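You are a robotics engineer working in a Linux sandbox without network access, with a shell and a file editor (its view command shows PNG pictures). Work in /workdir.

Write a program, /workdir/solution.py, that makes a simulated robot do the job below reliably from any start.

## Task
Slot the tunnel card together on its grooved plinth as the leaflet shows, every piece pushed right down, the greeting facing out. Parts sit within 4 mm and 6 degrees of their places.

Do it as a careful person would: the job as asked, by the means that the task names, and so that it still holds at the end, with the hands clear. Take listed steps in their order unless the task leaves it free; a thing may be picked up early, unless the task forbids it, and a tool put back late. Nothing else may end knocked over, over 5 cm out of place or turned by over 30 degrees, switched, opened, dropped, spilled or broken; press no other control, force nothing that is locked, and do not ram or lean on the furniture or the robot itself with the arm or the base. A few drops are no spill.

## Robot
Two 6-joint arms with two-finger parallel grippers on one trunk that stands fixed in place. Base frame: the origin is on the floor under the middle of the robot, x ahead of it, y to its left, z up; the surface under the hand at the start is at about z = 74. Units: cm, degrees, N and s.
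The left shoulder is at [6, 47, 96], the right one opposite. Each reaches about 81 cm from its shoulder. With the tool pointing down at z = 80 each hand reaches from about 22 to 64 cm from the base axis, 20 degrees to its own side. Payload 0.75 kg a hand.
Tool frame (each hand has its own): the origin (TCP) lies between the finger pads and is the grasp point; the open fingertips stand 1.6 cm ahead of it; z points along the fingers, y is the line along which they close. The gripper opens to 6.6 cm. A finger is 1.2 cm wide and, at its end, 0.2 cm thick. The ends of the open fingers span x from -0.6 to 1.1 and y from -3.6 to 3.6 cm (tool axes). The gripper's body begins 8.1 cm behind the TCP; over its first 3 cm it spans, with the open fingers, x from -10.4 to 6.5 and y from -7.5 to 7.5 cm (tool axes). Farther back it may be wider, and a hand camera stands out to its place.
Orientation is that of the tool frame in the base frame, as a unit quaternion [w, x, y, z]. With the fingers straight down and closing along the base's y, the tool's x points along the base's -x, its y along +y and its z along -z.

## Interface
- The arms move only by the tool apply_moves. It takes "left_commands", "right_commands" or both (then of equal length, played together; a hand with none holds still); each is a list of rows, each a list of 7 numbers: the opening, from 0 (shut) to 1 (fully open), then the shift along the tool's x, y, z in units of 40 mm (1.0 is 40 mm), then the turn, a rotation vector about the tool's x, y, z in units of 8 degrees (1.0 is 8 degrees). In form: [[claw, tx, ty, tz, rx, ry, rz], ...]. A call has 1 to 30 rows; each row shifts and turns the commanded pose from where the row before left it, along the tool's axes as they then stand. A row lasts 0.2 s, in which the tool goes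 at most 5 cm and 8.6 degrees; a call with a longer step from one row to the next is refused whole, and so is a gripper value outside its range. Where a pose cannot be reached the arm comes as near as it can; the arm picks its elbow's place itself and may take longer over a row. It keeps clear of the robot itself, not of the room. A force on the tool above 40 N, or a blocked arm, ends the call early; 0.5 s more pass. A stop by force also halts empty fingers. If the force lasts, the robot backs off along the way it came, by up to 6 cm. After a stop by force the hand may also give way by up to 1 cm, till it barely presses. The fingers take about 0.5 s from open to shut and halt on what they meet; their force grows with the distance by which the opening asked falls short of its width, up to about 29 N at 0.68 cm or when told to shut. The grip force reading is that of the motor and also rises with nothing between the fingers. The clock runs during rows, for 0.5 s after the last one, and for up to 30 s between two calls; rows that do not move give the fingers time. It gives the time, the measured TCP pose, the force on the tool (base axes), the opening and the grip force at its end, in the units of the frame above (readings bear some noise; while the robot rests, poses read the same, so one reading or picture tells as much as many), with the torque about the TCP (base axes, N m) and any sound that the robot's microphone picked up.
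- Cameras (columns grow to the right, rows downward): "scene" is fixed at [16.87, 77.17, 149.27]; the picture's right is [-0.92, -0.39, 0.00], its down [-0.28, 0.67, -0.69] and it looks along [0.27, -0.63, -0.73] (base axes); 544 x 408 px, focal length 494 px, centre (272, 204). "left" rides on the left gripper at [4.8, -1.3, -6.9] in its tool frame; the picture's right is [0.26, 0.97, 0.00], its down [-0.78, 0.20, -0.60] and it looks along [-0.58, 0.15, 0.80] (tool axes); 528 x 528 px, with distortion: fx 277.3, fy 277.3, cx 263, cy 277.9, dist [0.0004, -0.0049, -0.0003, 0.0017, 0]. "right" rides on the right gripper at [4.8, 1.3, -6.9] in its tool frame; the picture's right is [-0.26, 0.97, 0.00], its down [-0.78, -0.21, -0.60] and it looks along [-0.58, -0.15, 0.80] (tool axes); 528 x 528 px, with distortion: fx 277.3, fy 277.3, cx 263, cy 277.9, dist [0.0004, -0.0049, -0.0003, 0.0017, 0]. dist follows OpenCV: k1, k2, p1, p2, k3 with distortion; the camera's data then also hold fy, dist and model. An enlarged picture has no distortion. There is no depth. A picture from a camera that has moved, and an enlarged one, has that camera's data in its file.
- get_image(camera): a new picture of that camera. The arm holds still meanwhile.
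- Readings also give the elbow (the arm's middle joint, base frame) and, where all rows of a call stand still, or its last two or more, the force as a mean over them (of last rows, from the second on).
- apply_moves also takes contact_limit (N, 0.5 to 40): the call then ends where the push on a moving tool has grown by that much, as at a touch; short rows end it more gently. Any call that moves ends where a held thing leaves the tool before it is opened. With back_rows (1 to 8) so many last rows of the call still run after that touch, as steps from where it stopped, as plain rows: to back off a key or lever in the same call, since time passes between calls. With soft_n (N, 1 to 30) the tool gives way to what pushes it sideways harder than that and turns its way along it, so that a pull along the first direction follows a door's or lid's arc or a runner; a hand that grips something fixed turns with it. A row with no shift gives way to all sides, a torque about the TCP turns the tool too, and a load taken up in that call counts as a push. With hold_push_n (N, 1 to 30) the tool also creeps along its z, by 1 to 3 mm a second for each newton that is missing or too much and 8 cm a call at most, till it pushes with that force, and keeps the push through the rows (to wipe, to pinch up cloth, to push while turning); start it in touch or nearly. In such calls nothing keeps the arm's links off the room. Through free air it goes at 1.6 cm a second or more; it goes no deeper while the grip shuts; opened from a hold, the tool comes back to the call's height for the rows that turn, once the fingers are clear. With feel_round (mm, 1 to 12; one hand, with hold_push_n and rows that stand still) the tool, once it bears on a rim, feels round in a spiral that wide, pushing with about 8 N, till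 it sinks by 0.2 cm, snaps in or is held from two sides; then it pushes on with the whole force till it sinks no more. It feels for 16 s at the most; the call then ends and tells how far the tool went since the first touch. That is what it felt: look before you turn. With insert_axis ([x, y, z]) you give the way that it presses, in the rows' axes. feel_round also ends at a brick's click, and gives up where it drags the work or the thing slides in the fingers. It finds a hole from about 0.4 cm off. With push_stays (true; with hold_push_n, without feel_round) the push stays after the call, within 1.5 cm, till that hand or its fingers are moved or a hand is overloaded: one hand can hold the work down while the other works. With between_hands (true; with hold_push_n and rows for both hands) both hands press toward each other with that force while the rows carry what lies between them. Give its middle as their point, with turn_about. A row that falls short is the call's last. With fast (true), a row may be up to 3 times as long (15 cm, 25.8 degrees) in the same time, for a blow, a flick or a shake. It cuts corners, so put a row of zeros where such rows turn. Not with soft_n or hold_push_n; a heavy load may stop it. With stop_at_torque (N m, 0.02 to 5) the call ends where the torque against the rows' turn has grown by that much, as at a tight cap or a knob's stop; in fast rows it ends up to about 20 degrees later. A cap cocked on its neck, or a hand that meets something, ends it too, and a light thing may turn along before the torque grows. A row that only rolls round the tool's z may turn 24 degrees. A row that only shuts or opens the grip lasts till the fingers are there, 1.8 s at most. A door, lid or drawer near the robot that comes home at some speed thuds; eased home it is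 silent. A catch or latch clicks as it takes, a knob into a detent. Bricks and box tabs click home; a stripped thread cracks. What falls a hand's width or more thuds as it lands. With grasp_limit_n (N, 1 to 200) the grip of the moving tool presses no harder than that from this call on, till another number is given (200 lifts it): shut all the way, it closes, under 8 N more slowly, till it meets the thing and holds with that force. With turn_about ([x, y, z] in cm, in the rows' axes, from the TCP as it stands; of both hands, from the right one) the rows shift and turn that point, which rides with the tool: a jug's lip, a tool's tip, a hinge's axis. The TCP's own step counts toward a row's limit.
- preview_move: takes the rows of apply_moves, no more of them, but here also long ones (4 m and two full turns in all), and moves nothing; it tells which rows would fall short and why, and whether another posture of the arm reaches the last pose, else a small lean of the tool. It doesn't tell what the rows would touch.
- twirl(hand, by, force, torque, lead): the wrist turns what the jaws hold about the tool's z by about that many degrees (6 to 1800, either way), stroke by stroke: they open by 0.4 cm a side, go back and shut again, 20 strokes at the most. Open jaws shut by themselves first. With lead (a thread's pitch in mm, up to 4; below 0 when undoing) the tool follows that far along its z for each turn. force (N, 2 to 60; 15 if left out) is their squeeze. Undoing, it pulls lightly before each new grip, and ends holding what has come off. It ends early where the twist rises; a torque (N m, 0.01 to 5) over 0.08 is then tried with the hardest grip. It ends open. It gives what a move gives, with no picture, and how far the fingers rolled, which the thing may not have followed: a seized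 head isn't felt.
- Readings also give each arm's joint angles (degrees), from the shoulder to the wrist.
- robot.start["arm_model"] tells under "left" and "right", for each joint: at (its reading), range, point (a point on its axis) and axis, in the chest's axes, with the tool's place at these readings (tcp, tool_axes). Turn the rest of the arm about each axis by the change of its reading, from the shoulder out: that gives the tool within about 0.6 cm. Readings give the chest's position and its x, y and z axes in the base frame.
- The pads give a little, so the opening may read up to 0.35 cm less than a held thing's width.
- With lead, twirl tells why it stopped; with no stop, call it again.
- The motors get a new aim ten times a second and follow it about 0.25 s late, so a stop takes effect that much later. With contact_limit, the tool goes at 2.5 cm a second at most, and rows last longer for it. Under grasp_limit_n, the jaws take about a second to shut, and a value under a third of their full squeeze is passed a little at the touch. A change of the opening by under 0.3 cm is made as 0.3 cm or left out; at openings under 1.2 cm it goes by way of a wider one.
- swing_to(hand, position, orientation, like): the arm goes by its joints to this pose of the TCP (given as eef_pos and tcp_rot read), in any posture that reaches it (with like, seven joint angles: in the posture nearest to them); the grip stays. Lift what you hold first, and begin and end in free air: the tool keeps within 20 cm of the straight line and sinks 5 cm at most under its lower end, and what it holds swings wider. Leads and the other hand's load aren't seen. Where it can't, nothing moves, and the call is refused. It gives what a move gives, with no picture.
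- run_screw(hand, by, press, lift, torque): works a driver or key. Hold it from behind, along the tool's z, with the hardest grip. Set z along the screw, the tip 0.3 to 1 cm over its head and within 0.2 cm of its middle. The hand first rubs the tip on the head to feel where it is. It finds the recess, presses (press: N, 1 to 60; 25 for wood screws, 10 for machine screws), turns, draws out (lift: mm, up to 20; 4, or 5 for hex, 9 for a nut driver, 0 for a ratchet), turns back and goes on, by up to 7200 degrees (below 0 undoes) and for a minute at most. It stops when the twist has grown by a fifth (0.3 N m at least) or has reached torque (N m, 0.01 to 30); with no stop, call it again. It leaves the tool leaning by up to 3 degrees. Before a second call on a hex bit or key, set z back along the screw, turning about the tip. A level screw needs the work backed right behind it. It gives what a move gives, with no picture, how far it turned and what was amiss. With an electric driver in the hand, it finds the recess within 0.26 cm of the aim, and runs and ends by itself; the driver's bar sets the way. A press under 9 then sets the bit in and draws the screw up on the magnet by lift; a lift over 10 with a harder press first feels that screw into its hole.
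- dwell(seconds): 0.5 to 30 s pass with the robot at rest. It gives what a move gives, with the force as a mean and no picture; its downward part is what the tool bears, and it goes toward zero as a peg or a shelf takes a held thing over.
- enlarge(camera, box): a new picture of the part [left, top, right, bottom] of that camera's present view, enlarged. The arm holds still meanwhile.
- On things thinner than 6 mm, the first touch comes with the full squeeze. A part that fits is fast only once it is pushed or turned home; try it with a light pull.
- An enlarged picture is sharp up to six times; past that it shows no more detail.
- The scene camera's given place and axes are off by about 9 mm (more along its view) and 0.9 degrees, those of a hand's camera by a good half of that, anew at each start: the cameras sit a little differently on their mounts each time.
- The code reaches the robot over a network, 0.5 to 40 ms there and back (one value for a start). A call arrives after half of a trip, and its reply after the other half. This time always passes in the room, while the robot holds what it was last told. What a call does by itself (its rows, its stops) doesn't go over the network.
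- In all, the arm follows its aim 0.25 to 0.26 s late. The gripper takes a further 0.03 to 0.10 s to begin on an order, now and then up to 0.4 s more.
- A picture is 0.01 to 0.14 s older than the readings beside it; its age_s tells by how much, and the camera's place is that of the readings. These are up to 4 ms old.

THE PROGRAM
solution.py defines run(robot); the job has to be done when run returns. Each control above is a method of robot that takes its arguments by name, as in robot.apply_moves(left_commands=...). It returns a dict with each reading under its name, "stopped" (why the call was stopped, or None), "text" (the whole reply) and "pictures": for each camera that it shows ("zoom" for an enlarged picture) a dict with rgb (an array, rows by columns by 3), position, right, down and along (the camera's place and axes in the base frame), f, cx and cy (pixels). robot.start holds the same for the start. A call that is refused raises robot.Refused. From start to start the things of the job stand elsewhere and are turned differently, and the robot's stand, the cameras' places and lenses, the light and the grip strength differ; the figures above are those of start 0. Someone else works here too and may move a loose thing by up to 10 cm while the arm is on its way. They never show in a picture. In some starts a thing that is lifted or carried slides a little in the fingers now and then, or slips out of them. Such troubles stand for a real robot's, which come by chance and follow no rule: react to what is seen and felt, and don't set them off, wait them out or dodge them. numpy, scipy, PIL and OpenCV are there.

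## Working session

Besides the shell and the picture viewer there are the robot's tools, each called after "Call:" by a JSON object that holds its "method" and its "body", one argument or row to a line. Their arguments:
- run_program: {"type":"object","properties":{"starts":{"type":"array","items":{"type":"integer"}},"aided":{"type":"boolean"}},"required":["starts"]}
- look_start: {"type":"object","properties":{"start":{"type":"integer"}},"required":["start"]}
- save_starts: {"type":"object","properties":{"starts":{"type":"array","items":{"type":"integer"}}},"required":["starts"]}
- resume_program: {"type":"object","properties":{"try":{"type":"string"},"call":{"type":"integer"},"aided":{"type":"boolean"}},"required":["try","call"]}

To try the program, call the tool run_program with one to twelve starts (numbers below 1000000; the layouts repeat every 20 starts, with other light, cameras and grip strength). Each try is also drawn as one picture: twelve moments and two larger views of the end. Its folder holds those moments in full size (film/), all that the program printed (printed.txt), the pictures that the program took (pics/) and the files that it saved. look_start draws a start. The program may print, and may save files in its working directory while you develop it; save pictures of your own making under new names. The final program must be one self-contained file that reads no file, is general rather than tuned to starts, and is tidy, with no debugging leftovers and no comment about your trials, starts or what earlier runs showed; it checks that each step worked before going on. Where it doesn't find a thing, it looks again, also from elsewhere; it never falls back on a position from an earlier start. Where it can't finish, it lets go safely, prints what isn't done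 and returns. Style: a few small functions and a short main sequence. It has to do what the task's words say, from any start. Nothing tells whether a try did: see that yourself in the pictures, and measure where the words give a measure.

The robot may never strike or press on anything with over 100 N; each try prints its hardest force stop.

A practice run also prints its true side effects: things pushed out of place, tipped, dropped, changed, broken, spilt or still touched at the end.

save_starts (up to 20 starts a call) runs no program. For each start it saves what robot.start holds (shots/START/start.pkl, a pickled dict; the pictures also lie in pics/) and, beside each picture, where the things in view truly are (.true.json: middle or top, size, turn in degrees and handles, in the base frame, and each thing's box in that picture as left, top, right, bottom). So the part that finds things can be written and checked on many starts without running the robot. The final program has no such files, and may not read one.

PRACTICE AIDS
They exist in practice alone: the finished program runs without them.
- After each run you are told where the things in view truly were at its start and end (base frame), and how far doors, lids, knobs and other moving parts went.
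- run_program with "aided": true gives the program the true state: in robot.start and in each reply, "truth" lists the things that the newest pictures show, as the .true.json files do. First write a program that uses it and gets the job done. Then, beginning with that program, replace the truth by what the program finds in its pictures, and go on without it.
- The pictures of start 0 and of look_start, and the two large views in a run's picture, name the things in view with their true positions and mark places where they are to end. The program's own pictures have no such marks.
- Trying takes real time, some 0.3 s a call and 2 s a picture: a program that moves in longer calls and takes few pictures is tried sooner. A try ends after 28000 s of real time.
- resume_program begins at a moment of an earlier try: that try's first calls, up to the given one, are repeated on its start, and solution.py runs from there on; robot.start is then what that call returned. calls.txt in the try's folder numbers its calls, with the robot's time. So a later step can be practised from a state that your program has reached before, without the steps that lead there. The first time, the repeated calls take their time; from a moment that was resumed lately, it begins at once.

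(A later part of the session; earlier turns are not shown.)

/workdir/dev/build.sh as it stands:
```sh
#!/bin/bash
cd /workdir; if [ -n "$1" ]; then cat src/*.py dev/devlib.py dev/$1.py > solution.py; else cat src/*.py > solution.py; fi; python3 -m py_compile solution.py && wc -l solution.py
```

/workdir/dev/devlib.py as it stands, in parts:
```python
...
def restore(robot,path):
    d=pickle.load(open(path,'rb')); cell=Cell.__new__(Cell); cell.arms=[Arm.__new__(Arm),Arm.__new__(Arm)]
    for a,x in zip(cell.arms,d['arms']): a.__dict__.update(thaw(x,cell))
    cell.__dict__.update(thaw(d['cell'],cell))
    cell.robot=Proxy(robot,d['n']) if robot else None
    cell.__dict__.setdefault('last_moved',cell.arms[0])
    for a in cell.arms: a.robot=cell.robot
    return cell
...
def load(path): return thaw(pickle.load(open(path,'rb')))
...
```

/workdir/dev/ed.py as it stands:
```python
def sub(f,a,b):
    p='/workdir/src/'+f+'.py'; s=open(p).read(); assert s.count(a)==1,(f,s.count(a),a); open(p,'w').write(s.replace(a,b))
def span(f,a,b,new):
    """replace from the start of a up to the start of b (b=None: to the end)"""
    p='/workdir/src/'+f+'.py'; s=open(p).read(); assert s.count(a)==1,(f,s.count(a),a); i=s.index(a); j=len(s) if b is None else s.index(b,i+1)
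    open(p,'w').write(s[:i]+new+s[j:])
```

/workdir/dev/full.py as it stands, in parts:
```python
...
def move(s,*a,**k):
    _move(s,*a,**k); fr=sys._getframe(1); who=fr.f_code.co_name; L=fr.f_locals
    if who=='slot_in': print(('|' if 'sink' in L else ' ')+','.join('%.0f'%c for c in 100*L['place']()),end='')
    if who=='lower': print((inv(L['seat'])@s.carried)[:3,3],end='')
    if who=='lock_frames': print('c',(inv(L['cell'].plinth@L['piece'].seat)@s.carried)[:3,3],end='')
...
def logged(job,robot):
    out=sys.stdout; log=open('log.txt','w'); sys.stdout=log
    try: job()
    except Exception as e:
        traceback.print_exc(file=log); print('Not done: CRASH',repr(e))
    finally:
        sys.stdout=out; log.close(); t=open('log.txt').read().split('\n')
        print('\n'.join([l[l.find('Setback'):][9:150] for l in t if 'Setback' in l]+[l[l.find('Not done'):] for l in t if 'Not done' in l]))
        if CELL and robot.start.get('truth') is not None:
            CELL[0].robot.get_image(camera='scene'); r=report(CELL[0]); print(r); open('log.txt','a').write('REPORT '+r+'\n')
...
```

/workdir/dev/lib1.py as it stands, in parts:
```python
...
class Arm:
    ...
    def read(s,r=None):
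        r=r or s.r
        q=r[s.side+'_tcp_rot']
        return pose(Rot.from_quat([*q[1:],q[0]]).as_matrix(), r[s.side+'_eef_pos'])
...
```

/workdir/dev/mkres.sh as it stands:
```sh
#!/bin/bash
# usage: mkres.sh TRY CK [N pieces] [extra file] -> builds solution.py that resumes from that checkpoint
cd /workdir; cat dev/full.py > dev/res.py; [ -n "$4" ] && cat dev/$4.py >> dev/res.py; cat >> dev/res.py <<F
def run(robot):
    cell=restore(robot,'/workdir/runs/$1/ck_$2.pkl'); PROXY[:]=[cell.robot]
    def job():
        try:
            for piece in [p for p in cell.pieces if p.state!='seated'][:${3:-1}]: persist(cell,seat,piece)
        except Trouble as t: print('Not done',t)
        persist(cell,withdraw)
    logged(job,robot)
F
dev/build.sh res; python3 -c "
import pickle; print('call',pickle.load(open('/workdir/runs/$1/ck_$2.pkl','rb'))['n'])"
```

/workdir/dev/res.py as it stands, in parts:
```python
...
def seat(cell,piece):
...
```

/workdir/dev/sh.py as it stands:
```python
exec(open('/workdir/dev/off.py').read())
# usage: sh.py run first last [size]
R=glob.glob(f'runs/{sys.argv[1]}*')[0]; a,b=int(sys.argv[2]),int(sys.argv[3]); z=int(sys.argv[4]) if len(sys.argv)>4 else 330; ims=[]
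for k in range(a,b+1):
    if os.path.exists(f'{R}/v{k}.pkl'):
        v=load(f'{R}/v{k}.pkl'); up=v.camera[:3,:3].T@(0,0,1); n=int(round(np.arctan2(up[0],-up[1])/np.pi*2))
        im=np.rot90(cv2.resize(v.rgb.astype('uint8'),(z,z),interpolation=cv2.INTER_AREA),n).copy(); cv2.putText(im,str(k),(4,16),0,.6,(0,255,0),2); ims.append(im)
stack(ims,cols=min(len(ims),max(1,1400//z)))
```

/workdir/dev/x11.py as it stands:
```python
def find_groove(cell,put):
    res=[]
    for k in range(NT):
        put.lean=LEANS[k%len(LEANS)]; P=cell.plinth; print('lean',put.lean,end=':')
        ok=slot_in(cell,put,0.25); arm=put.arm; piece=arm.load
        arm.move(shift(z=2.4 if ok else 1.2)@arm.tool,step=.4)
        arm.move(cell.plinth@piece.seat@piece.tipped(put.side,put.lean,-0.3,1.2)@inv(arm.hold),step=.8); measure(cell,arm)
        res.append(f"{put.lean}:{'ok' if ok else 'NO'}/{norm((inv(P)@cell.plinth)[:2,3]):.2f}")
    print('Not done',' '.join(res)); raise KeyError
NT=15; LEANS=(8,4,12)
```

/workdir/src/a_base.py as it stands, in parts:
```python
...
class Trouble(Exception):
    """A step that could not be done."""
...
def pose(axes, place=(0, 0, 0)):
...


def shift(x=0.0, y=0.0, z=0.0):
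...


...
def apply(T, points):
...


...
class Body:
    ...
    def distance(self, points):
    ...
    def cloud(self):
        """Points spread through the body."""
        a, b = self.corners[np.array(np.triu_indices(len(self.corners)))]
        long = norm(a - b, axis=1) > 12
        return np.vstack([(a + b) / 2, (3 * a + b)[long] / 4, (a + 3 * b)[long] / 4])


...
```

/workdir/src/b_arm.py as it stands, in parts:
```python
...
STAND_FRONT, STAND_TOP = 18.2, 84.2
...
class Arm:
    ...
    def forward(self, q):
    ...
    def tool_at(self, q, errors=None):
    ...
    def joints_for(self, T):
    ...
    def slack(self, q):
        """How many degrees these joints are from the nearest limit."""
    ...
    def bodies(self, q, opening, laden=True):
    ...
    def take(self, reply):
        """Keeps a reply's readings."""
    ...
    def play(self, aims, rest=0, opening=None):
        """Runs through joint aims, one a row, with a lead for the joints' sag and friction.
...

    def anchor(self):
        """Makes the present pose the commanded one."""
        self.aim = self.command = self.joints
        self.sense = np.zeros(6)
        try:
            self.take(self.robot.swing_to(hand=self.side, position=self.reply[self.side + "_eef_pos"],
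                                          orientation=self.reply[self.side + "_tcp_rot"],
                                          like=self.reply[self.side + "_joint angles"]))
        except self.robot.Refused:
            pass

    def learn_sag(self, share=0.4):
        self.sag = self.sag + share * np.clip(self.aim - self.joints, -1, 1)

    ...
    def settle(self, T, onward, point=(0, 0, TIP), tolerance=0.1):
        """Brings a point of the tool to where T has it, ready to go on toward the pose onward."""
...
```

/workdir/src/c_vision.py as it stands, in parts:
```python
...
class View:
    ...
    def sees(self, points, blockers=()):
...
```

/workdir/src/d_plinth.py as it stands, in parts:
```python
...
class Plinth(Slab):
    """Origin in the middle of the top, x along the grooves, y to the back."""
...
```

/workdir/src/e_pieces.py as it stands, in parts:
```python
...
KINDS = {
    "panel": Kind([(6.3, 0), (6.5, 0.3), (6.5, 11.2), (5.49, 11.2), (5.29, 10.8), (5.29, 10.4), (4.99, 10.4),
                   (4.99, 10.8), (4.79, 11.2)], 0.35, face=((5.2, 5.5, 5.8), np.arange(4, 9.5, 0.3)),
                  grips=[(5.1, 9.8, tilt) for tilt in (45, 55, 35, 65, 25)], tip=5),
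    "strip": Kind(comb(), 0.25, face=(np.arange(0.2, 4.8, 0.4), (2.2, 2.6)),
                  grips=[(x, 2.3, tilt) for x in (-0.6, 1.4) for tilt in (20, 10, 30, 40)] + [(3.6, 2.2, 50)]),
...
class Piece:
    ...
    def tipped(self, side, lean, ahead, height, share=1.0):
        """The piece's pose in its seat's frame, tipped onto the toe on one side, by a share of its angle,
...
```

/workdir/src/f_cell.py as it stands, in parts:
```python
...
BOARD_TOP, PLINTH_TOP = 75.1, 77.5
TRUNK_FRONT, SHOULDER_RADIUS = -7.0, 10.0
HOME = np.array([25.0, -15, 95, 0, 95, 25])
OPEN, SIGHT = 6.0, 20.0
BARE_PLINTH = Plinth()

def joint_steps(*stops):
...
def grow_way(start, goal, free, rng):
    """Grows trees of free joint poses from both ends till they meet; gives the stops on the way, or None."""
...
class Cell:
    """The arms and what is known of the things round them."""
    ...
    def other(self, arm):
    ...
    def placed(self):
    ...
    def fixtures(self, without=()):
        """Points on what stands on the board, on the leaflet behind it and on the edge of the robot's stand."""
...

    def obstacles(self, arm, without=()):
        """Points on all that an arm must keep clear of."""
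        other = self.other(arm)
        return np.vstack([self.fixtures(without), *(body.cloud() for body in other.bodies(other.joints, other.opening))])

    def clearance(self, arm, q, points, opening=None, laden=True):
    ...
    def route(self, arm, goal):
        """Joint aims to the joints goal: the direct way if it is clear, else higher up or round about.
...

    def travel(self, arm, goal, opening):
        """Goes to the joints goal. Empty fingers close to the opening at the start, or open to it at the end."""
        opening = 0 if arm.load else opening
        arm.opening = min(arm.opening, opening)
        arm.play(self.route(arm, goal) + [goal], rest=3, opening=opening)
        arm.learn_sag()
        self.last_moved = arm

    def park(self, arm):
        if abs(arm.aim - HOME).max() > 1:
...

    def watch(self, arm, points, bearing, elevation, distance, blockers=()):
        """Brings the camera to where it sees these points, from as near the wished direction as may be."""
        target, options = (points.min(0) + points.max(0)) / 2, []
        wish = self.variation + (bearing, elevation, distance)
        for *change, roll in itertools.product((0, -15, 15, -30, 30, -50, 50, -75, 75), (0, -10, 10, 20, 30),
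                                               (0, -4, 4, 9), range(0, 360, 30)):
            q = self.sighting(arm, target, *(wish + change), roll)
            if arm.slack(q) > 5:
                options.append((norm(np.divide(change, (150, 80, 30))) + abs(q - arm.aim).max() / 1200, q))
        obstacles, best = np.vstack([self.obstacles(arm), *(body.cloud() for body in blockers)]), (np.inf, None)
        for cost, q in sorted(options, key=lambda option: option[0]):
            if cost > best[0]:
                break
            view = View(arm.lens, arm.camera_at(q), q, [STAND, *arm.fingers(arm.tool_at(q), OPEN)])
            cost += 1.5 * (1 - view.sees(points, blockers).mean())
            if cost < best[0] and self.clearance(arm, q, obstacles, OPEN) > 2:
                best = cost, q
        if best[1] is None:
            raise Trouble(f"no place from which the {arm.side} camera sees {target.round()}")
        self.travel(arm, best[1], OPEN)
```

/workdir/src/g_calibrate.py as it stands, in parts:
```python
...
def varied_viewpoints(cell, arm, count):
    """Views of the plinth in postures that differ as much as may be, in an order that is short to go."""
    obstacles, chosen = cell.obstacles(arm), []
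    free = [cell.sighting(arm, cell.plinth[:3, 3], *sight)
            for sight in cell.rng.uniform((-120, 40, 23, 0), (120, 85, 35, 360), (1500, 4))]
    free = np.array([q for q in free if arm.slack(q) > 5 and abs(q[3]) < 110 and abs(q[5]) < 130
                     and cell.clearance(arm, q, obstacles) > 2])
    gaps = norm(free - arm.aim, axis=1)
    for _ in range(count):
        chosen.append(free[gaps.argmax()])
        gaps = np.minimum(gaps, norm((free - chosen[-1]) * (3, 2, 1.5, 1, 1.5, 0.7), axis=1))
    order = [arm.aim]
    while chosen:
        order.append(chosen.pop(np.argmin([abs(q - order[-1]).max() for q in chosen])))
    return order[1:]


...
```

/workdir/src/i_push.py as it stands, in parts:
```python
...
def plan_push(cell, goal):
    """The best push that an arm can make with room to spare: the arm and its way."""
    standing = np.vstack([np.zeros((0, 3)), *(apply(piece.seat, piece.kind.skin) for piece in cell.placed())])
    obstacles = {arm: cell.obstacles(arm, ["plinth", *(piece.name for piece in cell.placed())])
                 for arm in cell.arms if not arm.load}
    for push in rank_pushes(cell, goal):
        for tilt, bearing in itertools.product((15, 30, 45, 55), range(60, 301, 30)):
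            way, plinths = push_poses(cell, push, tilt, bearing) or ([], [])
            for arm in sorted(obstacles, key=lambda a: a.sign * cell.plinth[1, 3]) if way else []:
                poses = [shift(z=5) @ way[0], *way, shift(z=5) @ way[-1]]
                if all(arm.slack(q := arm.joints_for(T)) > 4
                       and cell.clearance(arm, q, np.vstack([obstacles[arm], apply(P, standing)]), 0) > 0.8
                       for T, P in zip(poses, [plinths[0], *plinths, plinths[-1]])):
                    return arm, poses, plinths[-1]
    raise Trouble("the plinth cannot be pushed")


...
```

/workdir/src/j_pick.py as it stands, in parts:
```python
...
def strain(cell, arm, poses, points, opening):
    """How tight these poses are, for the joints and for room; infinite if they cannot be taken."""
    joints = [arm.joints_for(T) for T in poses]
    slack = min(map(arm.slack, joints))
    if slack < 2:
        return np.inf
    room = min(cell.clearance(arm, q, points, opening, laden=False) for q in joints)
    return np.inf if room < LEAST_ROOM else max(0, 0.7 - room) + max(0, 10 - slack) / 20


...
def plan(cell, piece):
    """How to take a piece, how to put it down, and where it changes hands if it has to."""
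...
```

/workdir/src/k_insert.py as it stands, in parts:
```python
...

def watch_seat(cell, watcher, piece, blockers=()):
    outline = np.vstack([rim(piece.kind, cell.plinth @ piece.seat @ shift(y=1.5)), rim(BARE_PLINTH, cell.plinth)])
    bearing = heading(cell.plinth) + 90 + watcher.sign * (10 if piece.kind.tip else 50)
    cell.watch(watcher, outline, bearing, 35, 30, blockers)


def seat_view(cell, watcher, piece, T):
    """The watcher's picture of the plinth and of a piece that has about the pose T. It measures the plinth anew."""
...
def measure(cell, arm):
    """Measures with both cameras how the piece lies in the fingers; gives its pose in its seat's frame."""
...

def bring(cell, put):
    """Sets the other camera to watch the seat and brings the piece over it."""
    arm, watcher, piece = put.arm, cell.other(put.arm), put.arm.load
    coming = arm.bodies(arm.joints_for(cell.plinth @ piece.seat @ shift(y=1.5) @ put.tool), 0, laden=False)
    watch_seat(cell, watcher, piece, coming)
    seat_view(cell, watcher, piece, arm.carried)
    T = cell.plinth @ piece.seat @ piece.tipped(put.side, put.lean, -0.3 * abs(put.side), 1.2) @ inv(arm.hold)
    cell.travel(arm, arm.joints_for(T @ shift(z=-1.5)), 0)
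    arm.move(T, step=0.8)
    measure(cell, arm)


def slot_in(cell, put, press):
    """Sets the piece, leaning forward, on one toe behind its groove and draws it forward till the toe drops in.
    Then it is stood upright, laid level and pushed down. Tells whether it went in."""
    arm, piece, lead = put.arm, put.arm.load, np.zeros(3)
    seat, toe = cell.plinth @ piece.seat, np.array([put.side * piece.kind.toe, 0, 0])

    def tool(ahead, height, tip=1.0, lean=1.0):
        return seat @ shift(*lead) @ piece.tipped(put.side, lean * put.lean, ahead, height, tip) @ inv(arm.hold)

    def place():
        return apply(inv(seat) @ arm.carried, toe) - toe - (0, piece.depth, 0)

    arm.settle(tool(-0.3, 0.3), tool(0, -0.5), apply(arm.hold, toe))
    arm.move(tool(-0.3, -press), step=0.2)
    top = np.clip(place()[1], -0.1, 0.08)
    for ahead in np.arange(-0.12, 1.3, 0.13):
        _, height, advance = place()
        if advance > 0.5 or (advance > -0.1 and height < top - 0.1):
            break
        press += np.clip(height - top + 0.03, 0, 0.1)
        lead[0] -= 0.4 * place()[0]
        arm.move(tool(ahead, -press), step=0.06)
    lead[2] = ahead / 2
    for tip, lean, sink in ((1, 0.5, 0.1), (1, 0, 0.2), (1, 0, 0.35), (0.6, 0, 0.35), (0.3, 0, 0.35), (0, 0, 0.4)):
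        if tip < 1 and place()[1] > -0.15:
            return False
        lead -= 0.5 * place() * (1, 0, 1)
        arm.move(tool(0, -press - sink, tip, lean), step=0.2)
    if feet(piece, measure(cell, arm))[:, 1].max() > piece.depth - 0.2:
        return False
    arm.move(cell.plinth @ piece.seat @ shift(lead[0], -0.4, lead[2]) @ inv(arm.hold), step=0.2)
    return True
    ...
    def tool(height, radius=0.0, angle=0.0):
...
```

```bash
cd /workdir; cat > dev/t20.py <<'E'
exec(open('/workdir/dev/off.py').read())
cell=restore(None,'runs/039_start70/ck_greet.pkl'); p=cell.pieces[9]
t,put,H=plan(cell,p); a=t.arm; o=cell.other(a)
o.joints=o.aim=load('runs/039_start70/v585.pkl').joints
a.joints=a.aim=a.joints_for(p.pose@shift(y=2.7)@t.tool); a.load=p; a.hold=inv(t.tool); a.opening=0; p.state='held'
g=a.joints_for(cell.plinth@p.seat@p.tipped(put.side,put.lean,-0.3,1.2)@put.tool@shift(z=-1.5))
R=cell.route(a,g); pts=cell.obstacles(a)
for q in [a.aim]+R: print(q,a.tool_at(q)[:3,3],np.array([b.distance(pts) for b in a.bodies(q,0)]))
E
python3 dev/t20.py
```

```text
[ 49.56  57.35  42.87   1.8   77.92 -42.02] [43.69  1.26 82.04] [ 3.97  3.96  6.26 10.    4.91  1.51  7.04  1.6 ]
[ 49.66  56.47  42.78   3.66  77.61 -45.75] [43.37  0.51 83.07] [ 4.83  4.8   6.54 10.17  5.2   1.97  6.99  2.42]
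[ 49.76  55.59  42.69   5.52  77.3  -49.48] [43.04 -0.22 84.12] [ 5.7   5.66  6.7  10.38  5.48  2.48  6.94  3.23]
[ 49.86  54.71  42.59   7.38  77.   -53.21] [42.7  -0.94 85.2 ] [ 6.55  6.51  6.89 10.65  5.7   2.94  6.89  4.08]
[ 49.96  53.82  42.5    9.23  76.69 -56.94] [42.35 -1.63 86.31] [ 7.37  7.2   7.09 10.98  6.17  3.44  6.84  4.92]
[ 50.06  52.94  42.4   11.09  76.38 -60.67] [41.99 -2.31 87.44] [ 8.19  7.71  7.32 11.18  6.61  3.95  6.79  5.75]
[ 50.16  52.06  42.31  12.95  76.07 -64.4 ] [41.62 -2.97 88.6 ] [ 8.98  8.24  7.57 11.38  7.16  4.49  6.74  6.66]
[ 50.26  51.18  42.22  14.81  75.76 -68.13] [41.24 -3.61 89.79] [ 9.74  8.77  7.82 11.58  7.64  5.02  6.69  7.35]
[ 50.36  50.3   42.12  16.67  75.45 -71.86] [40.85 -4.23 91.01] [10.72  9.33  8.01 11.78  8.04  5.64  6.64  8.14]
[ 50.47  49.42  42.03  18.53  75.15 -75.59] [40.45 -4.82 92.25] [11.7   9.8   8.1  12.01  8.47  6.52  6.59  9.02]
[ 50.57  48.53  41.94  20.38  74.84 -79.32] [40.04 -5.38 93.51] [12.93 10.4   8.44 12.79  8.84  7.4   6.54  9.59]
[ 50.67  47.65  41.84  22.24  74.53 -83.05] [39.62 -5.92 94.8 ] [14.08 11.11  8.67 13.24  9.27  8.09  6.49 10.19]
[ 50.77  46.77  41.75  24.1   74.22 -86.78] [39.19 -6.43 96.11] [14.66 11.67  9.31 13.67 10.34  8.65  6.42 10.73]
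[ 50.34  44.47  44.72  22.39  74.07 -82.91] [39.47 -5.22 96.48] [14.35 11.63  9.15 13.47  9.84  8.22  6.7  10.41]
[ 49.92  42.18  47.7   20.68  73.93 -79.05] [39.7  -3.98 96.84] [13.41 11.71  9.32 12.95  9.73  7.52  6.97  9.47]
[ 49.5   39.88  50.68  18.97  73.78 -75.19] [39.89 -2.69 97.19] [12.8  11.6   9.58 12.94 10.93  8.01  7.24  8.56]
[ 49.08  37.59  53.65  17.26  73.64 -71.33] [40.03 -1.37 97.53] [12.24 11.51  9.76 12.75 11.87  9.29  7.51  7.9 ]
[ 48.66  35.29  56.63  15.55  73.49 -67.46] [40.14 -0.   97.85] [11.68 11.35 10.75 12.59 12.71  9.9   7.79  7.2 ]
[ 48.23  32.99  59.6   13.84  73.34 -63.6 ] [40.19  1.4  98.16] [10.89 11.13 10.56 12.19 13.5  10.42  8.06  6.32]
[ 47.81  30.7   62.58  12.13  73.2  -59.74] [40.2   2.83 98.44] [10.21 10.75 10.36 12.85 14.24 11.22  8.33  5.8 ]
[ 47.39  28.4   65.55  10.42  73.05 -55.88] [40.17  4.28 98.72] [ 9.44 10.19 10.17 13.84 14.17 11.38  8.6   5.27]
[ 46.97  26.1   68.53   8.71  72.9  -52.01] [40.1   5.77 98.97] [ 8.51  9.08 10.   14.54 14.   11.45  8.87  4.59]
[ 46.55  23.81  71.51   7.    72.76 -48.15] [39.98  7.28 99.2 ] [ 7.61  7.87  9.87 15.06 13.87 12.47  9.13  4.7 ]
[ 46.12  21.51  74.48   5.29  72.61 -44.29] [39.82  8.81 99.41] [ 7.48  7.48  9.77 14.97 13.77 13.41  9.4   5.2 ]
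[ 45.7   19.21  77.46   3.58  72.46 -40.43] [39.61 10.36 99.6 ] [ 7.88  8.01  9.44 14.64 13.44 14.26  9.67  5.61]
[ 45.28  16.92  80.43   1.87  72.32 -36.56] [39.37 11.92 99.77] [ 8.24  8.44  9.18 14.38 13.18 14.08  9.94  5.97]
[ 44.86  14.62  83.41   0.16  72.17 -32.7 ] [39.09 13.5  99.91] [ 8.6   8.83  8.98 14.18 12.98 13.88 10.2   6.17]
[ 44.44  12.33  86.38  -1.55  72.03 -28.84] [ 38.76  15.08 100.03] [ 8.86  8.72  8.87 14.07 12.87 13.77 10.47  6.15]
[ 44.01  10.03  89.36  -3.26  71.88 -24.98] [ 38.4   16.68 100.12] [ 8.52  8.6   8.84 14.04 12.84 13.74 10.73  6.06]
[ 46.1   11.06  93.25  -4.46  67.98 -25.77] [37.29 16.03 97.34] [ 6.49  6.55  7.21 12.41 11.21 12.11  9.41  3.75]
[ 48.2   12.09  97.14  -5.66  64.08 -26.57] [36.01 15.56 94.63] [ 4.01  4.04  5.4  10.6   9.4  10.3   8.08  1.81]
[ 50.29  13.12 101.03  -6.86  60.17 -27.36] [34.58 15.28 91.98] [2.63 2.63 5.44 8.64 7.44 8.34 6.73 0.24]
[ 52.38  14.15 104.91  -8.07  56.27 -28.16] [33.02 15.19 89.42] [0.54 0.63 3.76 6.53 5.33 7.26 5.37 0.21]
[ 54.47  15.17 108.8   -9.27  52.37 -28.96] [31.34 15.31 86.97] [1.44 2.13 1.7  6.24 3.11 5.16 4.   0.29]
[ 56.56  16.2  112.69 -10.47  48.47 -29.75] [29.57 15.64 84.63] [ 1.68  2.34 -0.23  4.64  0.78  4.19  2.61  1.6 ]
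```

```bash
cd /workdir; cp -r src src_bak_0700; python3 - <<'E'
exec(open('/workdir/dev/ed.py').read())
sub('a_base','''        long = norm(a - b, axis=1) > 12
        return np.vstack([(a + b) / 2, (3 * a + b)[long] / 4, (a + 3 * b)[long] / 4])''','''        long = norm(a - b, axis=1) > 12
        return np.vstack([(a + b) / 2, *((k * a + (8 - k) * b)[long] / 8 for k in (1, 2, 3, 5, 6, 7))])''')
span('b_arm','    def anchor(self):','    def learn_sag','''    def anchor(self):
        """Commands the arm to stay where it is."""
        self.aim, self.command, self.sense = self.joints, self.joints + self.sag, np.zeros(6)
        T = self.forward(self.command)
        try:
            self.take(self.robot.swing_to(hand=self.side, position=T[:3, 3].tolist(), like=self.reply[self.side + "_joint angles"],
                                          orientation=np.roll(Rotation.from_matrix(T[:3, :3]).as_quat(), 1).tolist()))
        except self.robot.Refused:
            self.command = self.joints

''')
span('f_cell','    def obstacles(self','    def travel','''    def neighbour(self, arm):
        """Points on the other arm."""
        other = self.other(arm)
        return np.vstack([body.cloud() for body in other.bodies(other.joints, other.opening)])

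    def rooms(self, arm, q, points, neighbour=NO_POINTS, opening=None, laden=True):
        """How much room an arm has: from board, trunk, stand and shoulder, then part by part
        from some points, and beyond the gap that it has to keep from points of its neighbour."""
        bodies = arm.bodies(q, arm.opening if opening is None else opening, laden)
        floor = BOARD_TOP + (0 if self.pieces else KINDS["panel"].height + 2)
        corners = np.vstack([body.corners for body in bodies])
        x, _, z = corners.T
        from_shoulder = norm(np.clip(corners - arm.shoulder, (-99, -99, 0), 99), axis=1)
        return np.array([z.min() - floor, x.min() - TRUNK_FRONT, np.maximum(x - STAND_FRONT, z - STAND_TOP).min(),
                         from_shoulder.min() - SHOULDER_RADIUS, *(body.distance(points) for body in bodies),
                         *(body.distance(neighbour) - ARM_GAP for body in bodies)])

    def route(self, arm, goal):
        """Joint aims to the joints goal: the direct way if it is clear, else higher up or round about.
        Where an end is tight, the way has to gain room as it leaves it."""
        around, start = (self.fixtures(), self.neighbour(arm)), arm.aim
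        ends = [(q, self.rooms(arm, q, *around) - 0.2) for q in (start, goal)]

        def raised(q, height):
            return arm.joints_for(shift(z=height) @ arm.tool_at(q))

        def free(q):
            needed = np.minimum(*(rooms + 0.03 * abs(q - end).max() for end, rooms in ends)).clip(max=1.8)
            return arm.slack(q) > -4 and np.all(self.rooms(arm, q, *around) > needed)

        for a, b in ((0, 0), (6, 0), (0, 6), (6, 6), (13, 13)):
            aims = joint_steps(start, raised(start, a), raised(goal, b), goal)
            if all(map(free, aims[::-1])):
                return aims
        stops = grow_way(start, goal, free, self.rng)
        if stops is None:
            raise Trouble(f"no clear way for the {arm.side} arm")
        return joint_steps(*stops)

''')
sub('f_cell','''        arm.play(self.route(arm, goal) + [goal], rest=3, opening=opening)
        arm.learn_sag()
        self.last_moved = arm''','''        self.last_moved = arm
        arm.play(self.route(arm, goal) + [goal], rest=3, opening=opening)
        arm.learn_sag()''')
sub('f_cell','TRUNK_FRONT, SHOULDER_RADIUS = -7.0, 10.0','TRUNK_FRONT, SHOULDER_RADIUS, ARM_GAP = -7.0, 10.0, 3.0')
sub('f_cell','BARE_PLINTH = Plinth()','BARE_PLINTH, NO_POINTS = Plinth(), np.zeros((0, 3))')
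sub('f_cell','def watch(self, arm, points, bearing, elevation, distance, blockers=()):\n        """Brings the camera to where it sees these points, from as near the wished direction as may be."""',
 'def watch(self, arm, points, bearing, elevation, distance, blockers=(), coming=()):\n        """Brings the camera to where it sees these points past the blockers, from as near the wished\n        direction as may be. coming are the bodies of the other arm at places where it is going to be."""')
sub('f_cell','''        obstacles, best = np.vstack([self.obstacles(arm), *(body.cloud() for body in blockers)]), (np.inf, None)''','''        around = self.fixtures(), np.vstack([self.neighbour(arm), *(body.cloud() for body in coming)])
        best = np.inf, None''')
sub('f_cell','view.sees(points, blockers).mean())\n            if cost < best[0] and self.clearance(arm, q, obstacles, OPEN) > 2:','view.sees(points, [*blockers, *coming]).mean())\n            if cost < best[0] and self.rooms(arm, q, *around, OPEN).min() > 2:')
sub('g_calibrate','obstacles, chosen = cell.obstacles(arm), []','around, chosen = (cell.fixtures(), cell.neighbour(arm)), []')
sub('g_calibrate','cell.clearance(arm, q, obstacles) > 2]','cell.rooms(arm, q, *around).min() > 2]')
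span('i_push','    standing = np.vstack(','    for push in rank','''    standing = np.vstack([NO_POINTS, *(apply(piece.seat, piece.kind.skin) for piece in cell.placed())])
    fixed = cell.fixtures(["plinth", *(piece.name for piece in cell.placed())])
    arms = sorted((arm for arm in cell.arms if not arm.load), key=lambda arm: arm.sign * cell.plinth[1, 3])
''')
sub('i_push','for arm in sorted(obstacles, key=lambda a: a.sign * cell.plinth[1, 3]) if way else []:','for arm in arms if way else []:')
sub('i_push','cell.clearance(arm, q, np.vstack([obstacles[arm], apply(P, standing)]), 0) > 0.8','cell.rooms(arm, q, np.vstack([fixed, apply(P, standing)]), opening=0).min() > 0.8')
sub('j_pick','room = min(cell.clearance(arm, q, points, opening, laden=False) for q in joints)','room = min(cell.rooms(arm, q, points, opening=opening, laden=False).min() for q in joints)')
sub('k_insert','def watch_seat(cell, watcher, piece, blockers=()):','def watch_seat(cell, watcher, piece, coming=()):')
sub('k_insert','cell.watch(watcher, outline, bearing, 35, 30, blockers)','cell.watch(watcher, outline, bearing, 35, 30, coming=coming)')
span('k_insert','def bring(cell, put):','def slot_in','''def bring(cell, put):
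    """Sets the other camera to watch the seat and brings the piece over it."""
    arm, watcher, piece = put.arm, cell.other(put.arm), put.arm.load
    over = piece.tipped(put.side, put.lean, -0.3 * abs(put.side), 1.2) @ inv(arm.hold)
    watch_seat(cell, watcher, piece, [body for T in (over @ shift(z=-1.5), inv(arm.hold))
                                      for body in arm.bodies(arm.joints_for(cell.plinth @ piece.seat @ T), 0, False)])
    seat_view(cell, watcher, piece, arm.carried)
    cell.travel(arm, arm.joints_for(cell.plinth @ piece.seat @ over @ shift(z=-1.5)), 0)
    arm.move(cell.plinth @ piece.seat @ over, step=0.8)
    measure(cell, arm)


''')
sub('k_insert','''    seat, toe = cell.plinth @ piece.seat, np.array([put.side * piece.kind.toe, 0, 0])
''','''    seat, toe = cell.plinth @ piece.seat, np.array([put.side * piece.kind.toe, 0, 0])
    lead[0] = inward = np.clip(-0.2 * toe[0], -0.35, 0.35)
''')
sub('k_insert','        lead[0] -= 0.4 * place()[0]\n','        lead[0] -= 0.4 * (place()[0] - inward)\n')
sub('k_insert','    lead[2] = ahead / 2\n','    lead += (-inward, 0, ahead / 2)\n')
E
cat >> dev/full.py <<'E'
_travel=Cell.travel
def travel(s,arm,goal,opening):
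    _travel(s,arm,goal,opening); open('sag.txt','a').write(' '.join('%.3f'%x for x in (arm.sign,bool(arm.load),*arm.aim,*(arm.command-arm.joints)))+'\n')
Cell.travel=travel
E
grep -n "clearance\|obstacles" src/*.py; sed -i 's/^NT=.*/NT=10; LEANS=(8,)/' dev/x11.py; dev/mkres.sh 039_start67 greet 1 x11; cat dev/tr.sh
```

```text
1625 solution.py
call 515
grep "^lean" runs/$1*/log.txt | sed 's/P [01].* d \(\[.*\]\) at \(.*\)/ d\1/; s/CATCH.*//; s/0\././g; s/  */ /g; s/ -\?[0-9]*,\(-\?[0-9]*,-\?[0-9]*\)/ \1/g; s/|-\?[0-9]*,/|/g' | cut -c1-250
```

Call:
{"method": "resume_program", "body": {
  "try": "039_start67",
  "call": 515
}}

```text
start 67: the program ran to its end; ended at 1288 s after 230 calls; force stops 0; side effects: greeting is still touched; picture: runs/042_start67/film.png
truly, at the start (base frame, cm): grooved plinth middle [40.5, 17.9, 76.3], turned 170.0 degrees; yellow back panel middle [51.4, 51.0, 80.7], turned -91.0 degrees; purple frame middle [40.9, -12.5, 80.7], turned -91.0 degrees; green frame middle [32.1, 51.2, 80.7], turned -91.0 degrees; pink frame middle [50.4, -12.6, 80.7], turned -91.0 degrees; white frame middle [41.6, 51.1, 80.7], turned -91.0 degrees; slotted strip middle [46.3, 36.1, 76.8], turned -91.0 degrees; slotted strip middle [36.8, 36.2, 76.8], turned -91.0 degrees; orange card butterfly middle [31.8, -9.6, 78.1], turned -91.0 degrees; blue card butterfly middle [31.9, 2.4, 78.1], turned -91.0 degrees; greeting plaque middle [43.9, 2.5, 76.9], turned -91.0 degrees; grey project board middle [41.1, 19.3, 75.1], turned -91.0 degrees; tunnel card leaflet middle [72.5, 14.6, 87.3], turned -97.0 degrees
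truly, at the end (base frame, cm): grooved plinth middle [35.7, 14.6, 76.3], turned -86.0 degrees; yellow back panel middle [41.5, 15.0, 81.9], turned -86.0 degrees; purple frame middle [39.5, 14.9, 81.9], turned -86.0 degrees; green frame middle [37.5, 14.7, 81.9], turned -86.0 degrees; pink frame middle [35.5, 14.6, 81.9], turned -86.0 degrees; white frame middle [33.5, 14.5, 81.9], turned -86.0 degrees; slotted strip middle [37.9, 9.6, 87.3], turned -177.0 degrees; slotted strip middle [37.1, 19.9, 87.3], turned 3.0 degrees; orange card butterfly middle [31.2, 19.6, 79.3], turned -86.0 degrees; blue card butterfly middle [31.9, 9.1, 79.3], turned -85.0 degrees; greeting plaque middle [29.3, 14.2, 80.5], turned -86.0 degrees; grey project board middle [41.0, 19.3, 75.1], turned -91.0 degrees; tunnel card leaflet middle [72.5, 14.6, 87.3], turned -97.0 degrees
Not done 8:NO/0.25 8:NO/0.17 8:NO/0.09 8:NO/0.29 8:NO/0.03 8:NO/0.21 8:NO/0.03 8:NO/0.27 8:NO/0.20 8:NO/0.19
Not done',' '.join(res)); raise KeyError
Not done: CRASH KeyError()
```

```bash
cd /workdir; grep "^lean" runs/042*/log.txt | cut -c1-330 | head -6; cat > dev/t21.py <<'E'
exec(open('/workdir/dev/off.py').read())
import re
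R=glob.glob('runs/042*')[0]; vs=sorted(int(re.findall(r'v(\d+)',f)[0]) for f in glob.glob(R+'/v*.pkl')); print(vs)
E
python3 dev/t21.py
```

```text
lean 8: -38,3,-34 -32,3,-31 -30,4,-25 -28,5,-18 -22,2,0 -26,3,14 -33,2,30 -35,3,33 -35,1,40 -33,2,51|4,-0,22|15,-2,15|16,-5,12CATCH False
lean 8: -39,1,-38 -34,-1,-35 -31,3,-30 -27,-0,-23 -32,-7,10 -33,-2,12 -33,0,16 -32,-2,21 -32,-2,28 -30,-2,35 -34,0,62|10,-5,32|17,-5,23|22,-5,14CATCH False
lean 8: -34,0,-36 -24,-3,-35 -24,-1,-27 -27,-0,-14 -23,-4,9 -30,-7,11 -36,-4,24 -41,-4,38 -42,-6,53|6,-9,27|16,-8,20|26,-6,0CATCH False
lean 8: -34,2,-33 -29,2,-30 -25,2,-26 -18,1,-11 -36,-8,7 -38,-0,12 -38,-1,16 -34,0,23 -27,-2,34 -27,1,48 -31,-1,64|9,-2,35|17,-4,27|24,-3,15CATCH False
lean 8: -34,3,-30 -31,1,-35 -28,1,-25 -25,1,-7 -35,-5,4 -34,1,6 -31,2,14 -34,0,19 -33,0,32 -37,0,46 -39,2,60|9,-1,34|29,-4,19|17,-20,12|17,-3,-2CATCH False
lean 8: -21,-0,-43 -17,-1,-42 -20,0,-33 -35,-2,-10 -36,-2,-6 -34,0,7 -35,-0,20 -34,-2,25 -34,-4,34 -35,-4,42 -32,-3,51|2,-5,30|13,-4,21|20,-4,14CATCH False
[519, 529, 534, 535, 555, 556, 575, 576, 594, 595, 614, 615, 635, 636, 657, 658, 678, 679, 702, 703, 723, 724, 744, 745]
```

```bash
cd /workdir; cat > dev/t20.py <<'E'
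exec(open('/workdir/dev/off.py').read())
cell=restore(None,'runs/039_start67/ck_greet.pkl'); p=cell.pieces[9]
t,put,H=plan(cell,p); a=t.arm; o=cell.other(a); pts=cell.fixtures([p.name])
for lean,h in ((8,0),(4,-.2),(0,-.3),(0,-1.2)):
    q=a.joints_for(cell.plinth@p.seat@p.tipped(put.side,lean,0,h)@put.tool); print(q,cell.rooms(a,q,pts,opening=0)[:11])
E
python3 dev/t20.py; python3 dev/sh.py 042 534 556 460
```

```text
[ 59.64  19.67 113.81 -11.8   42.62 -25.24] [ 5.17 15.6   3.87 18.28  1.5   2.56  2.15  2.4   3.4   4.32  7.27]
[ 57.49  20.98 111.61  -6.47  45.16 -31.26] [ 5.   16.35  4.27 18.13  1.02  2.29  1.85  1.73  2.9   3.78  7.21]
[ 55.44  22.4  109.24  -1.82  48.23 -36.5 ] [ 4.93 17.13  4.73 17.97  0.66  1.98  1.45  1.39  2.55  3.2   7.04]
[ 55.44  23.53 109.53  -1.82  46.81 -36.5 ] [ 4.03 17.41  3.83 17.99  0.31  1.65  0.55  0.83  1.65  3.2   6.51]
```

View /workdir/pics/a.png

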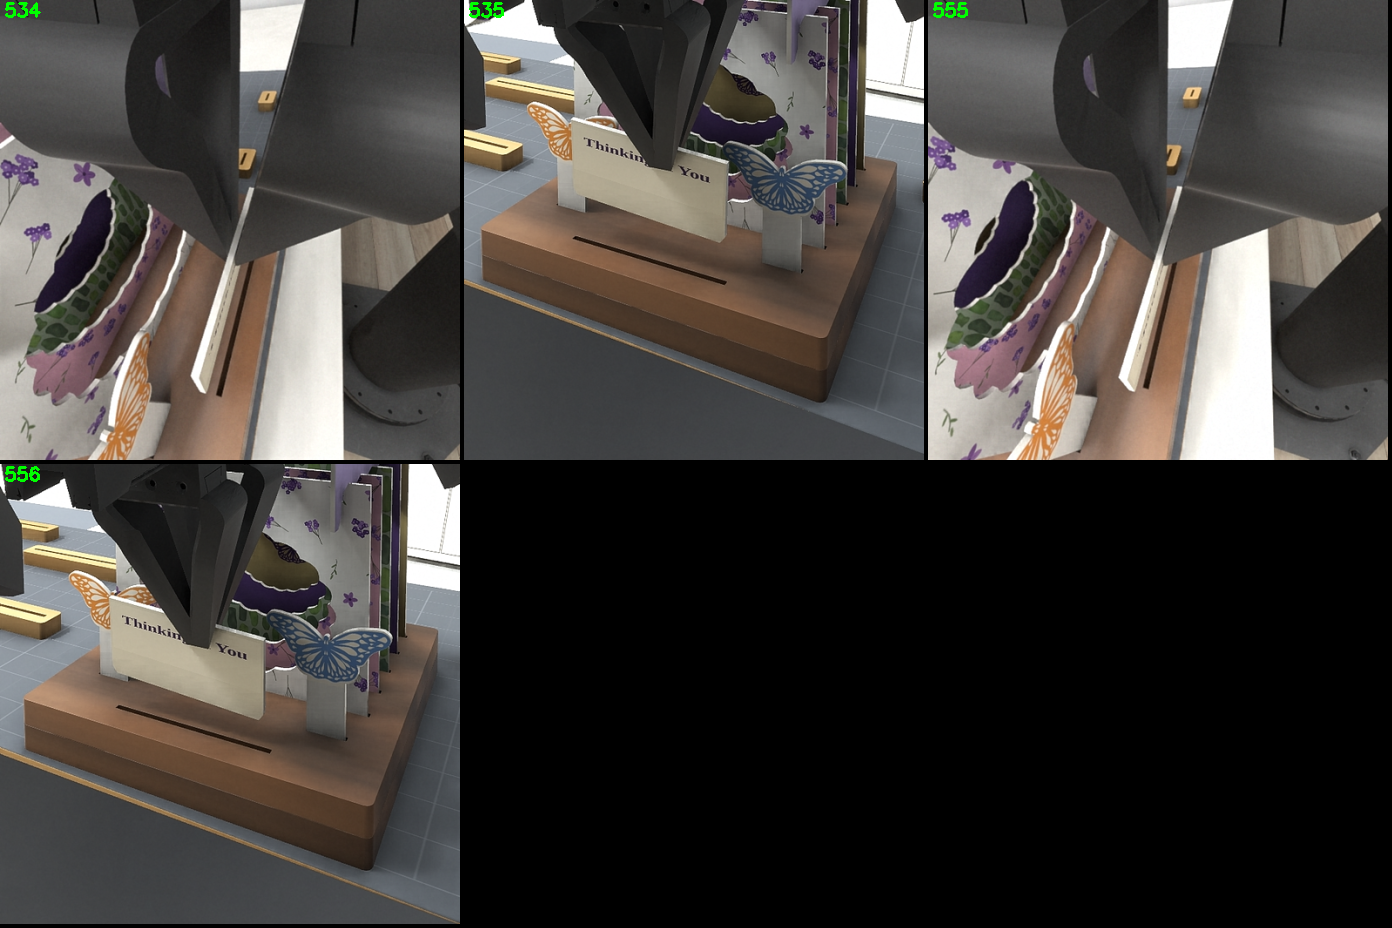

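```bash
cd /workdir; cat > dev/x14.py <<'E'
def slot_in(cell, put, press, saw=0.0, dz=0.13, stop=0.1, far=0.5):
    arm, piece, lead = put.arm, put.arm.load, np.zeros(3)
    seat, toe = cell.plinth @ piece.seat, np.array([put.side * piece.kind.toe, 0, 0])
    lead[0] = inward = np.clip(-0.2 * toe[0], -0.35, 0.35)

    def tool(ahead, height, tip=1.0, lean=1.0, aside=0.0):
        return seat @ shift(*lead) @ shift(aside) @ piece.tipped(put.side, lean * put.lean, ahead, height, tip) @ inv(arm.hold)

    def place():
        return apply(inv(seat) @ arm.carried, toe) - toe - (0, piece.depth, 0)

    arm.settle(tool(-0.3, 0.3), tool(0, -0.5), apply(arm.hold, toe))
    arm.move(tool(-0.3, -press), step=0.2)
    top = np.clip(place()[1], -0.1, 0.08)
    for ahead in np.arange(-0.12, 1.3, dz):
        _, height, advance = place()
        if advance > far or (advance > -0.15 and height < top - stop):
            break
        press += np.clip(height - top + 0.03, 0, 0.1)
        lead[0] -= 0.4 * (place()[0] - inward)
        if saw: arm.move(tool(ahead-dz*.75,-press,aside=saw),tool(ahead-dz*.25,-press,aside=-saw),tool(ahead, -press), step=0.15)
        else: arm.move(tool(ahead, -press), step=0.06)
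    lead += (-inward, 0, ahead / 2)
    for tip, lean, sink in ((1, 0.5, 0.1), (1, 0, 0.2), (1, 0, 0.35), (0.6, 0, 0.35), (0.3, 0, 0.35), (0, 0, 0.4)):
        if tip < 1 and place()[1] > -0.15:
            return False
        lead -= 0.5 * place() * (1, 0, 1)
        arm.move(tool(0, -press - sink, tip, lean), step=0.2)
    return place()[1]<-0.3
def find_groove(cell,put):
    res={}; tip0=put.arm.load.kind.tip
    for k in range(NT*len(VAR)):
        v=dict(VAR[k%len(VAR)]); name=str(v).replace("'",'').replace(' ',''); put.lean=v.pop('lean',8); arm=put.arm; piece=arm.load; piece.kind.tip=v.pop('tip',tip0)
        arm.move(cell.plinth@piece.seat@piece.tipped(put.side,put.lean,-0.3,1.2)@inv(arm.hold),step=.8); measure(cell,arm)
        P=cell.plinth; print('lean',name,end=':')
        ok=slot_in(cell,put,v.pop('press',0.25),**v); print()
        arm.move(shift(z=2.4 if ok else 1.2)@arm.tool,step=.4); seat_view(cell,cell.other(arm),piece,arm.carried)
        res.setdefault(name,[]).append(f"{'ok' if ok else 'NO'}/{norm((inv(P)@cell.plinth)[:2,3]):.2f}")
    for n,r in res.items(): print('Not done',n,' '.join(r))
    raise SystemExit
exec(open('/workdir/dev/var.py').read())
E
cat > dev/var.py <<'E'
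NT=3; VAR=[dict(tip=10),dict(saw=0.3),dict(lean=15),dict(saw=0.3,lean=4),dict(saw=0.3,tip=10),dict(press=0.6)]
E
sed -i 's/except Exception as e:/except SystemExit: pass\n    except Exception as e:/' dev/full.py
dev/mkres.sh 039_start67 greet 1 x14
```

```text
1657 solution.py
call 515
```

Call:
{"method": "resume_program", "body": {
  "try": "039_start67",
  "call": 515
}}

```text
start 67: the program ran to its end; ended at 1503 s after 389 calls; force stops 0; side effects: greeting is still touched; picture: runs/043_start67/film.png
truly, at the start (base frame, cm): grooved plinth middle [40.5, 17.9, 76.3], turned 170.0 degrees; yellow back panel middle [51.4, 51.0, 80.7], turned -91.0 degrees; purple frame middle [40.9, -12.5, 80.7], turned -91.0 degrees; green frame middle [32.1, 51.2, 80.7], turned -91.0 degrees; pink frame middle [50.4, -12.6, 80.7], turned -91.0 degrees; white frame middle [41.6, 51.1, 80.7], turned -91.0 degrees; slotted strip middle [46.3, 36.1, 76.8], turned -91.0 degrees; slotted strip middle [36.8, 36.2, 76.8], turned -91.0 degrees; orange card butterfly middle [31.8, -9.6, 78.1], turned -91.0 degrees; blue card butterfly middle [31.9, 2.4, 78.1], turned -91.0 degrees; greeting plaque middle [43.9, 2.5, 76.9], turned -91.0 degrees; grey project board middle [41.1, 19.3, 75.1], turned -91.0 degrees; tunnel card leaflet middle [72.5, 14.6, 87.3], turned -97.0 degrees
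truly, at the end (base frame, cm): grooved plinth middle [35.1, 14.1, 76.3], turned -85.0 degrees; yellow back panel middle [41.1, 14.6, 81.9], turned -85.0 degrees; purple frame middle [39.1, 14.5, 81.9], turned -85.0 degrees; green frame middle [37.2, 14.3, 81.9], turned -85.0 degrees; pink frame middle [35.2, 14.1, 81.9], turned -85.0 degrees; white frame middle [33.2, 13.9, 81.9], turned -85.0 degrees; slotted strip middle [37.8, 9.0, 87.3], turned -175.0 degrees; slotted strip middle [37.0, 19.5, 87.3], turned 5.0 degrees; orange card butterfly middle [30.5, 19.1, 79.3], turned -85.0 degrees; blue card butterfly middle [31.4, 8.5, 79.3], turned -85.0 degrees; greeting plaque middle [28.7, 13.2, 80.5], turned -86.0 degrees; grey project board middle [41.0, 19.3, 75.1], turned -91.0 degrees; tunnel card leaflet middle [72.5, 14.6, 87.3], turned -97.0 degrees
Not done {tip:10} NO/0.35 ok/0.17 ok/0.05
Not done {saw:0.3} NO/0.22 NO/0.05 NO/0.03
Not done {lean:15} NO/0.23 NO/0.02 ok/0.14
Not done {saw:0.3,lean:4} ok/0.04 ok/0.07 ok/0.06
Not done {saw:0.3,tip:10} ok/0.14 ok/0.13 ok/0.01
Not done {press:0.6} NO/0.28 NO/0.16 NO/0.03
```

```bash
cd /workdir; cat > dev/tr.sh <<'E'
grep "^lean" runs/$1*/log.txt | sed 's/^lean //; s/ -\?[0-9]*,\(-\?[0-9]*,-\?[0-9]*\)/ \1/g; s/|-\?[0-9]*,/|/g' | sort -s -t: -k1,2 | cut -c1-250
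E
bash dev/tr.sh 043
```

```text
{lean:15}: -0,-43 -4,-38 -1,-25 -1,-18 -0,7 -0,11 -1,15 -3,26 -0,43 -2,46 -2,65|-5,24|-6,14|-14,1
{lean:15}: 1,-37 0,-33 -1,-26 1,-5 -2,6 -2,10 -1,21 -2,36 -0,54|-3,16|-3,10|-5,5
{lean:15}: 5,-29 5,-27 4,-23 2,-16 -11,9|-47,7|-56,10|-67,9|-89,7|-79,11|-79,7
{press:0.6}: -0,-38 -5,-37 -5,-34 -4,-29 -2,-9 -5,0 -3,13 -5,21 -4,33 -4,46 -3,58|-5,29|-7,19|-8,11
{press:0.6}: -0,-36 -0,-36 -0,-33 -1,-26 2,-16 -1,6 1,15 0,22 1,30 -2,37 -0,45 -1,53|-2,29|-4,17|-11,15
{press:0.6}: 1,-35 -0,-32 1,-30 0,-27 -0,-21 -2,-6 -3,12 -2,18 -4,29 -2,38 -3,50 -3,68|-5,48|-5,26|-6,15
{saw:0.3,lean:4}: -3,-27 -3,-24 -3,-8 -28,2|-25,5|-28,4|-64,9|-83,3|-72,3|-63,0
{saw:0.3,lean:4}: 1,-26 1,-28 2,-15 -1,-3 -31,8|-43,8|-45,13|-56,5|-84,4|-76,4|-77,4
{saw:0.3,lean:4}: -1,-25 -1,-25 -0,-17 -0,-2 -36,8|-52,9|-69,6|-81,3|-102,7|-102,6|-101,7
{saw:0.3,tip:10}: -4,-34 -3,-31 -0,-19 -3,-9 -33,5|-49,10|-58,12|-81,12|-88,6|-76,3|-67,6
{saw:0.3,tip:10}: 4,-32 0,-26 5,-13 -1,2 -31,9|-38,15|-46,14|-56,4|-91,9|-83,5|-64,3
{saw:0.3,tip:10}: 1,-28 3,-23 -1,-10 -4,-1 -28,14|-39,21|-47,20|-63,21|-82,14|-80,2|-88,-0
{saw:0.3}: 4,-32 5,-36 4,-24 4,-13 -1,5 1,13 4,26 4,43 2,58|0,23|2,11|-1,-0
{saw:0.3}: -1,-25 -2,-26 -3,-2 -21,8|-18,11|-16,3|-17,0|-15,3
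{saw:0.3}: 1,-31 1,-29 2,-18 1,-6 0,13 1,15 1,32 1,48 2,60|1,23|-2,16|-7,7
{tip:10}: 2,-31 0,-33 1,-31 2,-18 2,-8 -0,-0 -7,12 -9,21|-35,28|-48,17|-57,1|-66,-5|-27,-6|-7,-9
{tip:10}: 2,-33 -2,-31 -0,-22 1,-14 -8,12 -8,12 -10,19|-38,25|-54,15|-68,16|-88,9|-82,10|-68,1
{tip:10}: -1,-30 1,-12 -2,-8 -2,-4 -6,8 -23,17|-51,21|-59,12|-67,-1|-78,-2|-52,2|-68,2
```

```bash
cd /workdir; cat > dev/var.py <<'E'
NT=4; VAR=[dict(saw=0.3,lean=0,tip=8),dict(saw=0.3,lean=4,tip=8),dict(saw=0.3,lean=2,tip=8,dz=0.09),dict(saw=0.3,lean=0,dz=0.09)]
E
dev/mkres.sh 039_start67 greet 1 x14
```

```text
1657 solution.py
call 515
```

Call:
{"method": "resume_program", "body": {
  "try": "039_start67",
  "call": 515
}}

```text
start 67: the program ran to its end; ended at 1490 s after 341 calls; force stops 0; side effects: greeting is still touched; picture: runs/044_start67/film.png
truly, at the start (base frame, cm): grooved plinth middle [40.5, 17.9, 76.3], turned 170.0 degrees; yellow back panel middle [51.4, 51.0, 80.7], turned -91.0 degrees; purple frame middle [40.9, -12.5, 80.7], turned -91.0 degrees; green frame middle [32.1, 51.2, 80.7], turned -91.0 degrees; pink frame middle [50.4, -12.6, 80.7], turned -91.0 degrees; white frame middle [41.6, 51.1, 80.7], turned -91.0 degrees; slotted strip middle [46.3, 36.1, 76.8], turned -91.0 degrees; slotted strip middle [36.8, 36.2, 76.8], turned -91.0 degrees; orange card butterfly middle [31.8, -9.6, 78.1], turned -91.0 degrees; blue card butterfly middle [31.9, 2.4, 78.1], turned -91.0 degrees; greeting plaque middle [43.9, 2.5, 76.9], turned -91.0 degrees; grey project board middle [41.1, 19.3, 75.1], turned -91.0 degrees; tunnel card leaflet middle [72.5, 14.6, 87.3], turned -97.0 degrees
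truly, at the end (base frame, cm): grooved plinth middle [34.3, 14.7, 76.3], turned -86.0 degrees; yellow back panel middle [40.1, 15.2, 81.9], turned -86.0 degrees; purple frame middle [38.1, 15.0, 81.9], turned -86.0 degrees; green frame middle [36.1, 14.9, 81.9], turned -86.0 degrees; pink frame middle [34.1, 14.7, 81.9], turned -86.0 degrees; white frame middle [32.1, 14.6, 81.9], turned -86.0 degrees; slotted strip middle [36.5, 9.6, 87.3], turned -176.0 degrees; slotted strip middle [35.8, 20.1, 87.3], turned 4.0 degrees; orange card butterfly middle [29.8, 19.7, 79.3], turned -86.0 degrees; blue card butterfly middle [30.5, 9.1, 79.3], turned -85.0 degrees; greeting plaque middle [28.3, 14.3, 80.7], turned -86.0 degrees; grey project board middle [41.0, 19.3, 75.1], turned -91.0 degrees; tunnel card leaflet middle [72.5, 14.6, 87.3], turned -97.0 degrees
Not done {saw:0.3,lean:0,tip:8} ok/0.09 ok/0.08 NO/0.16 ok/0.16
Not done {saw:0.3,lean:4,tip:8} ok/0.09 ok/0.12 NO/0.03 ok/0.09
Not done {saw:0.3,lean:2,tip:8,dz:0.09} ok/0.12 ok/0.14 ok/0.15 ok/0.06
Not done {saw:0.3,lean:0,dz:0.09} ok/0.12 ok/0.09 NO/0.02 ok/0.04
```

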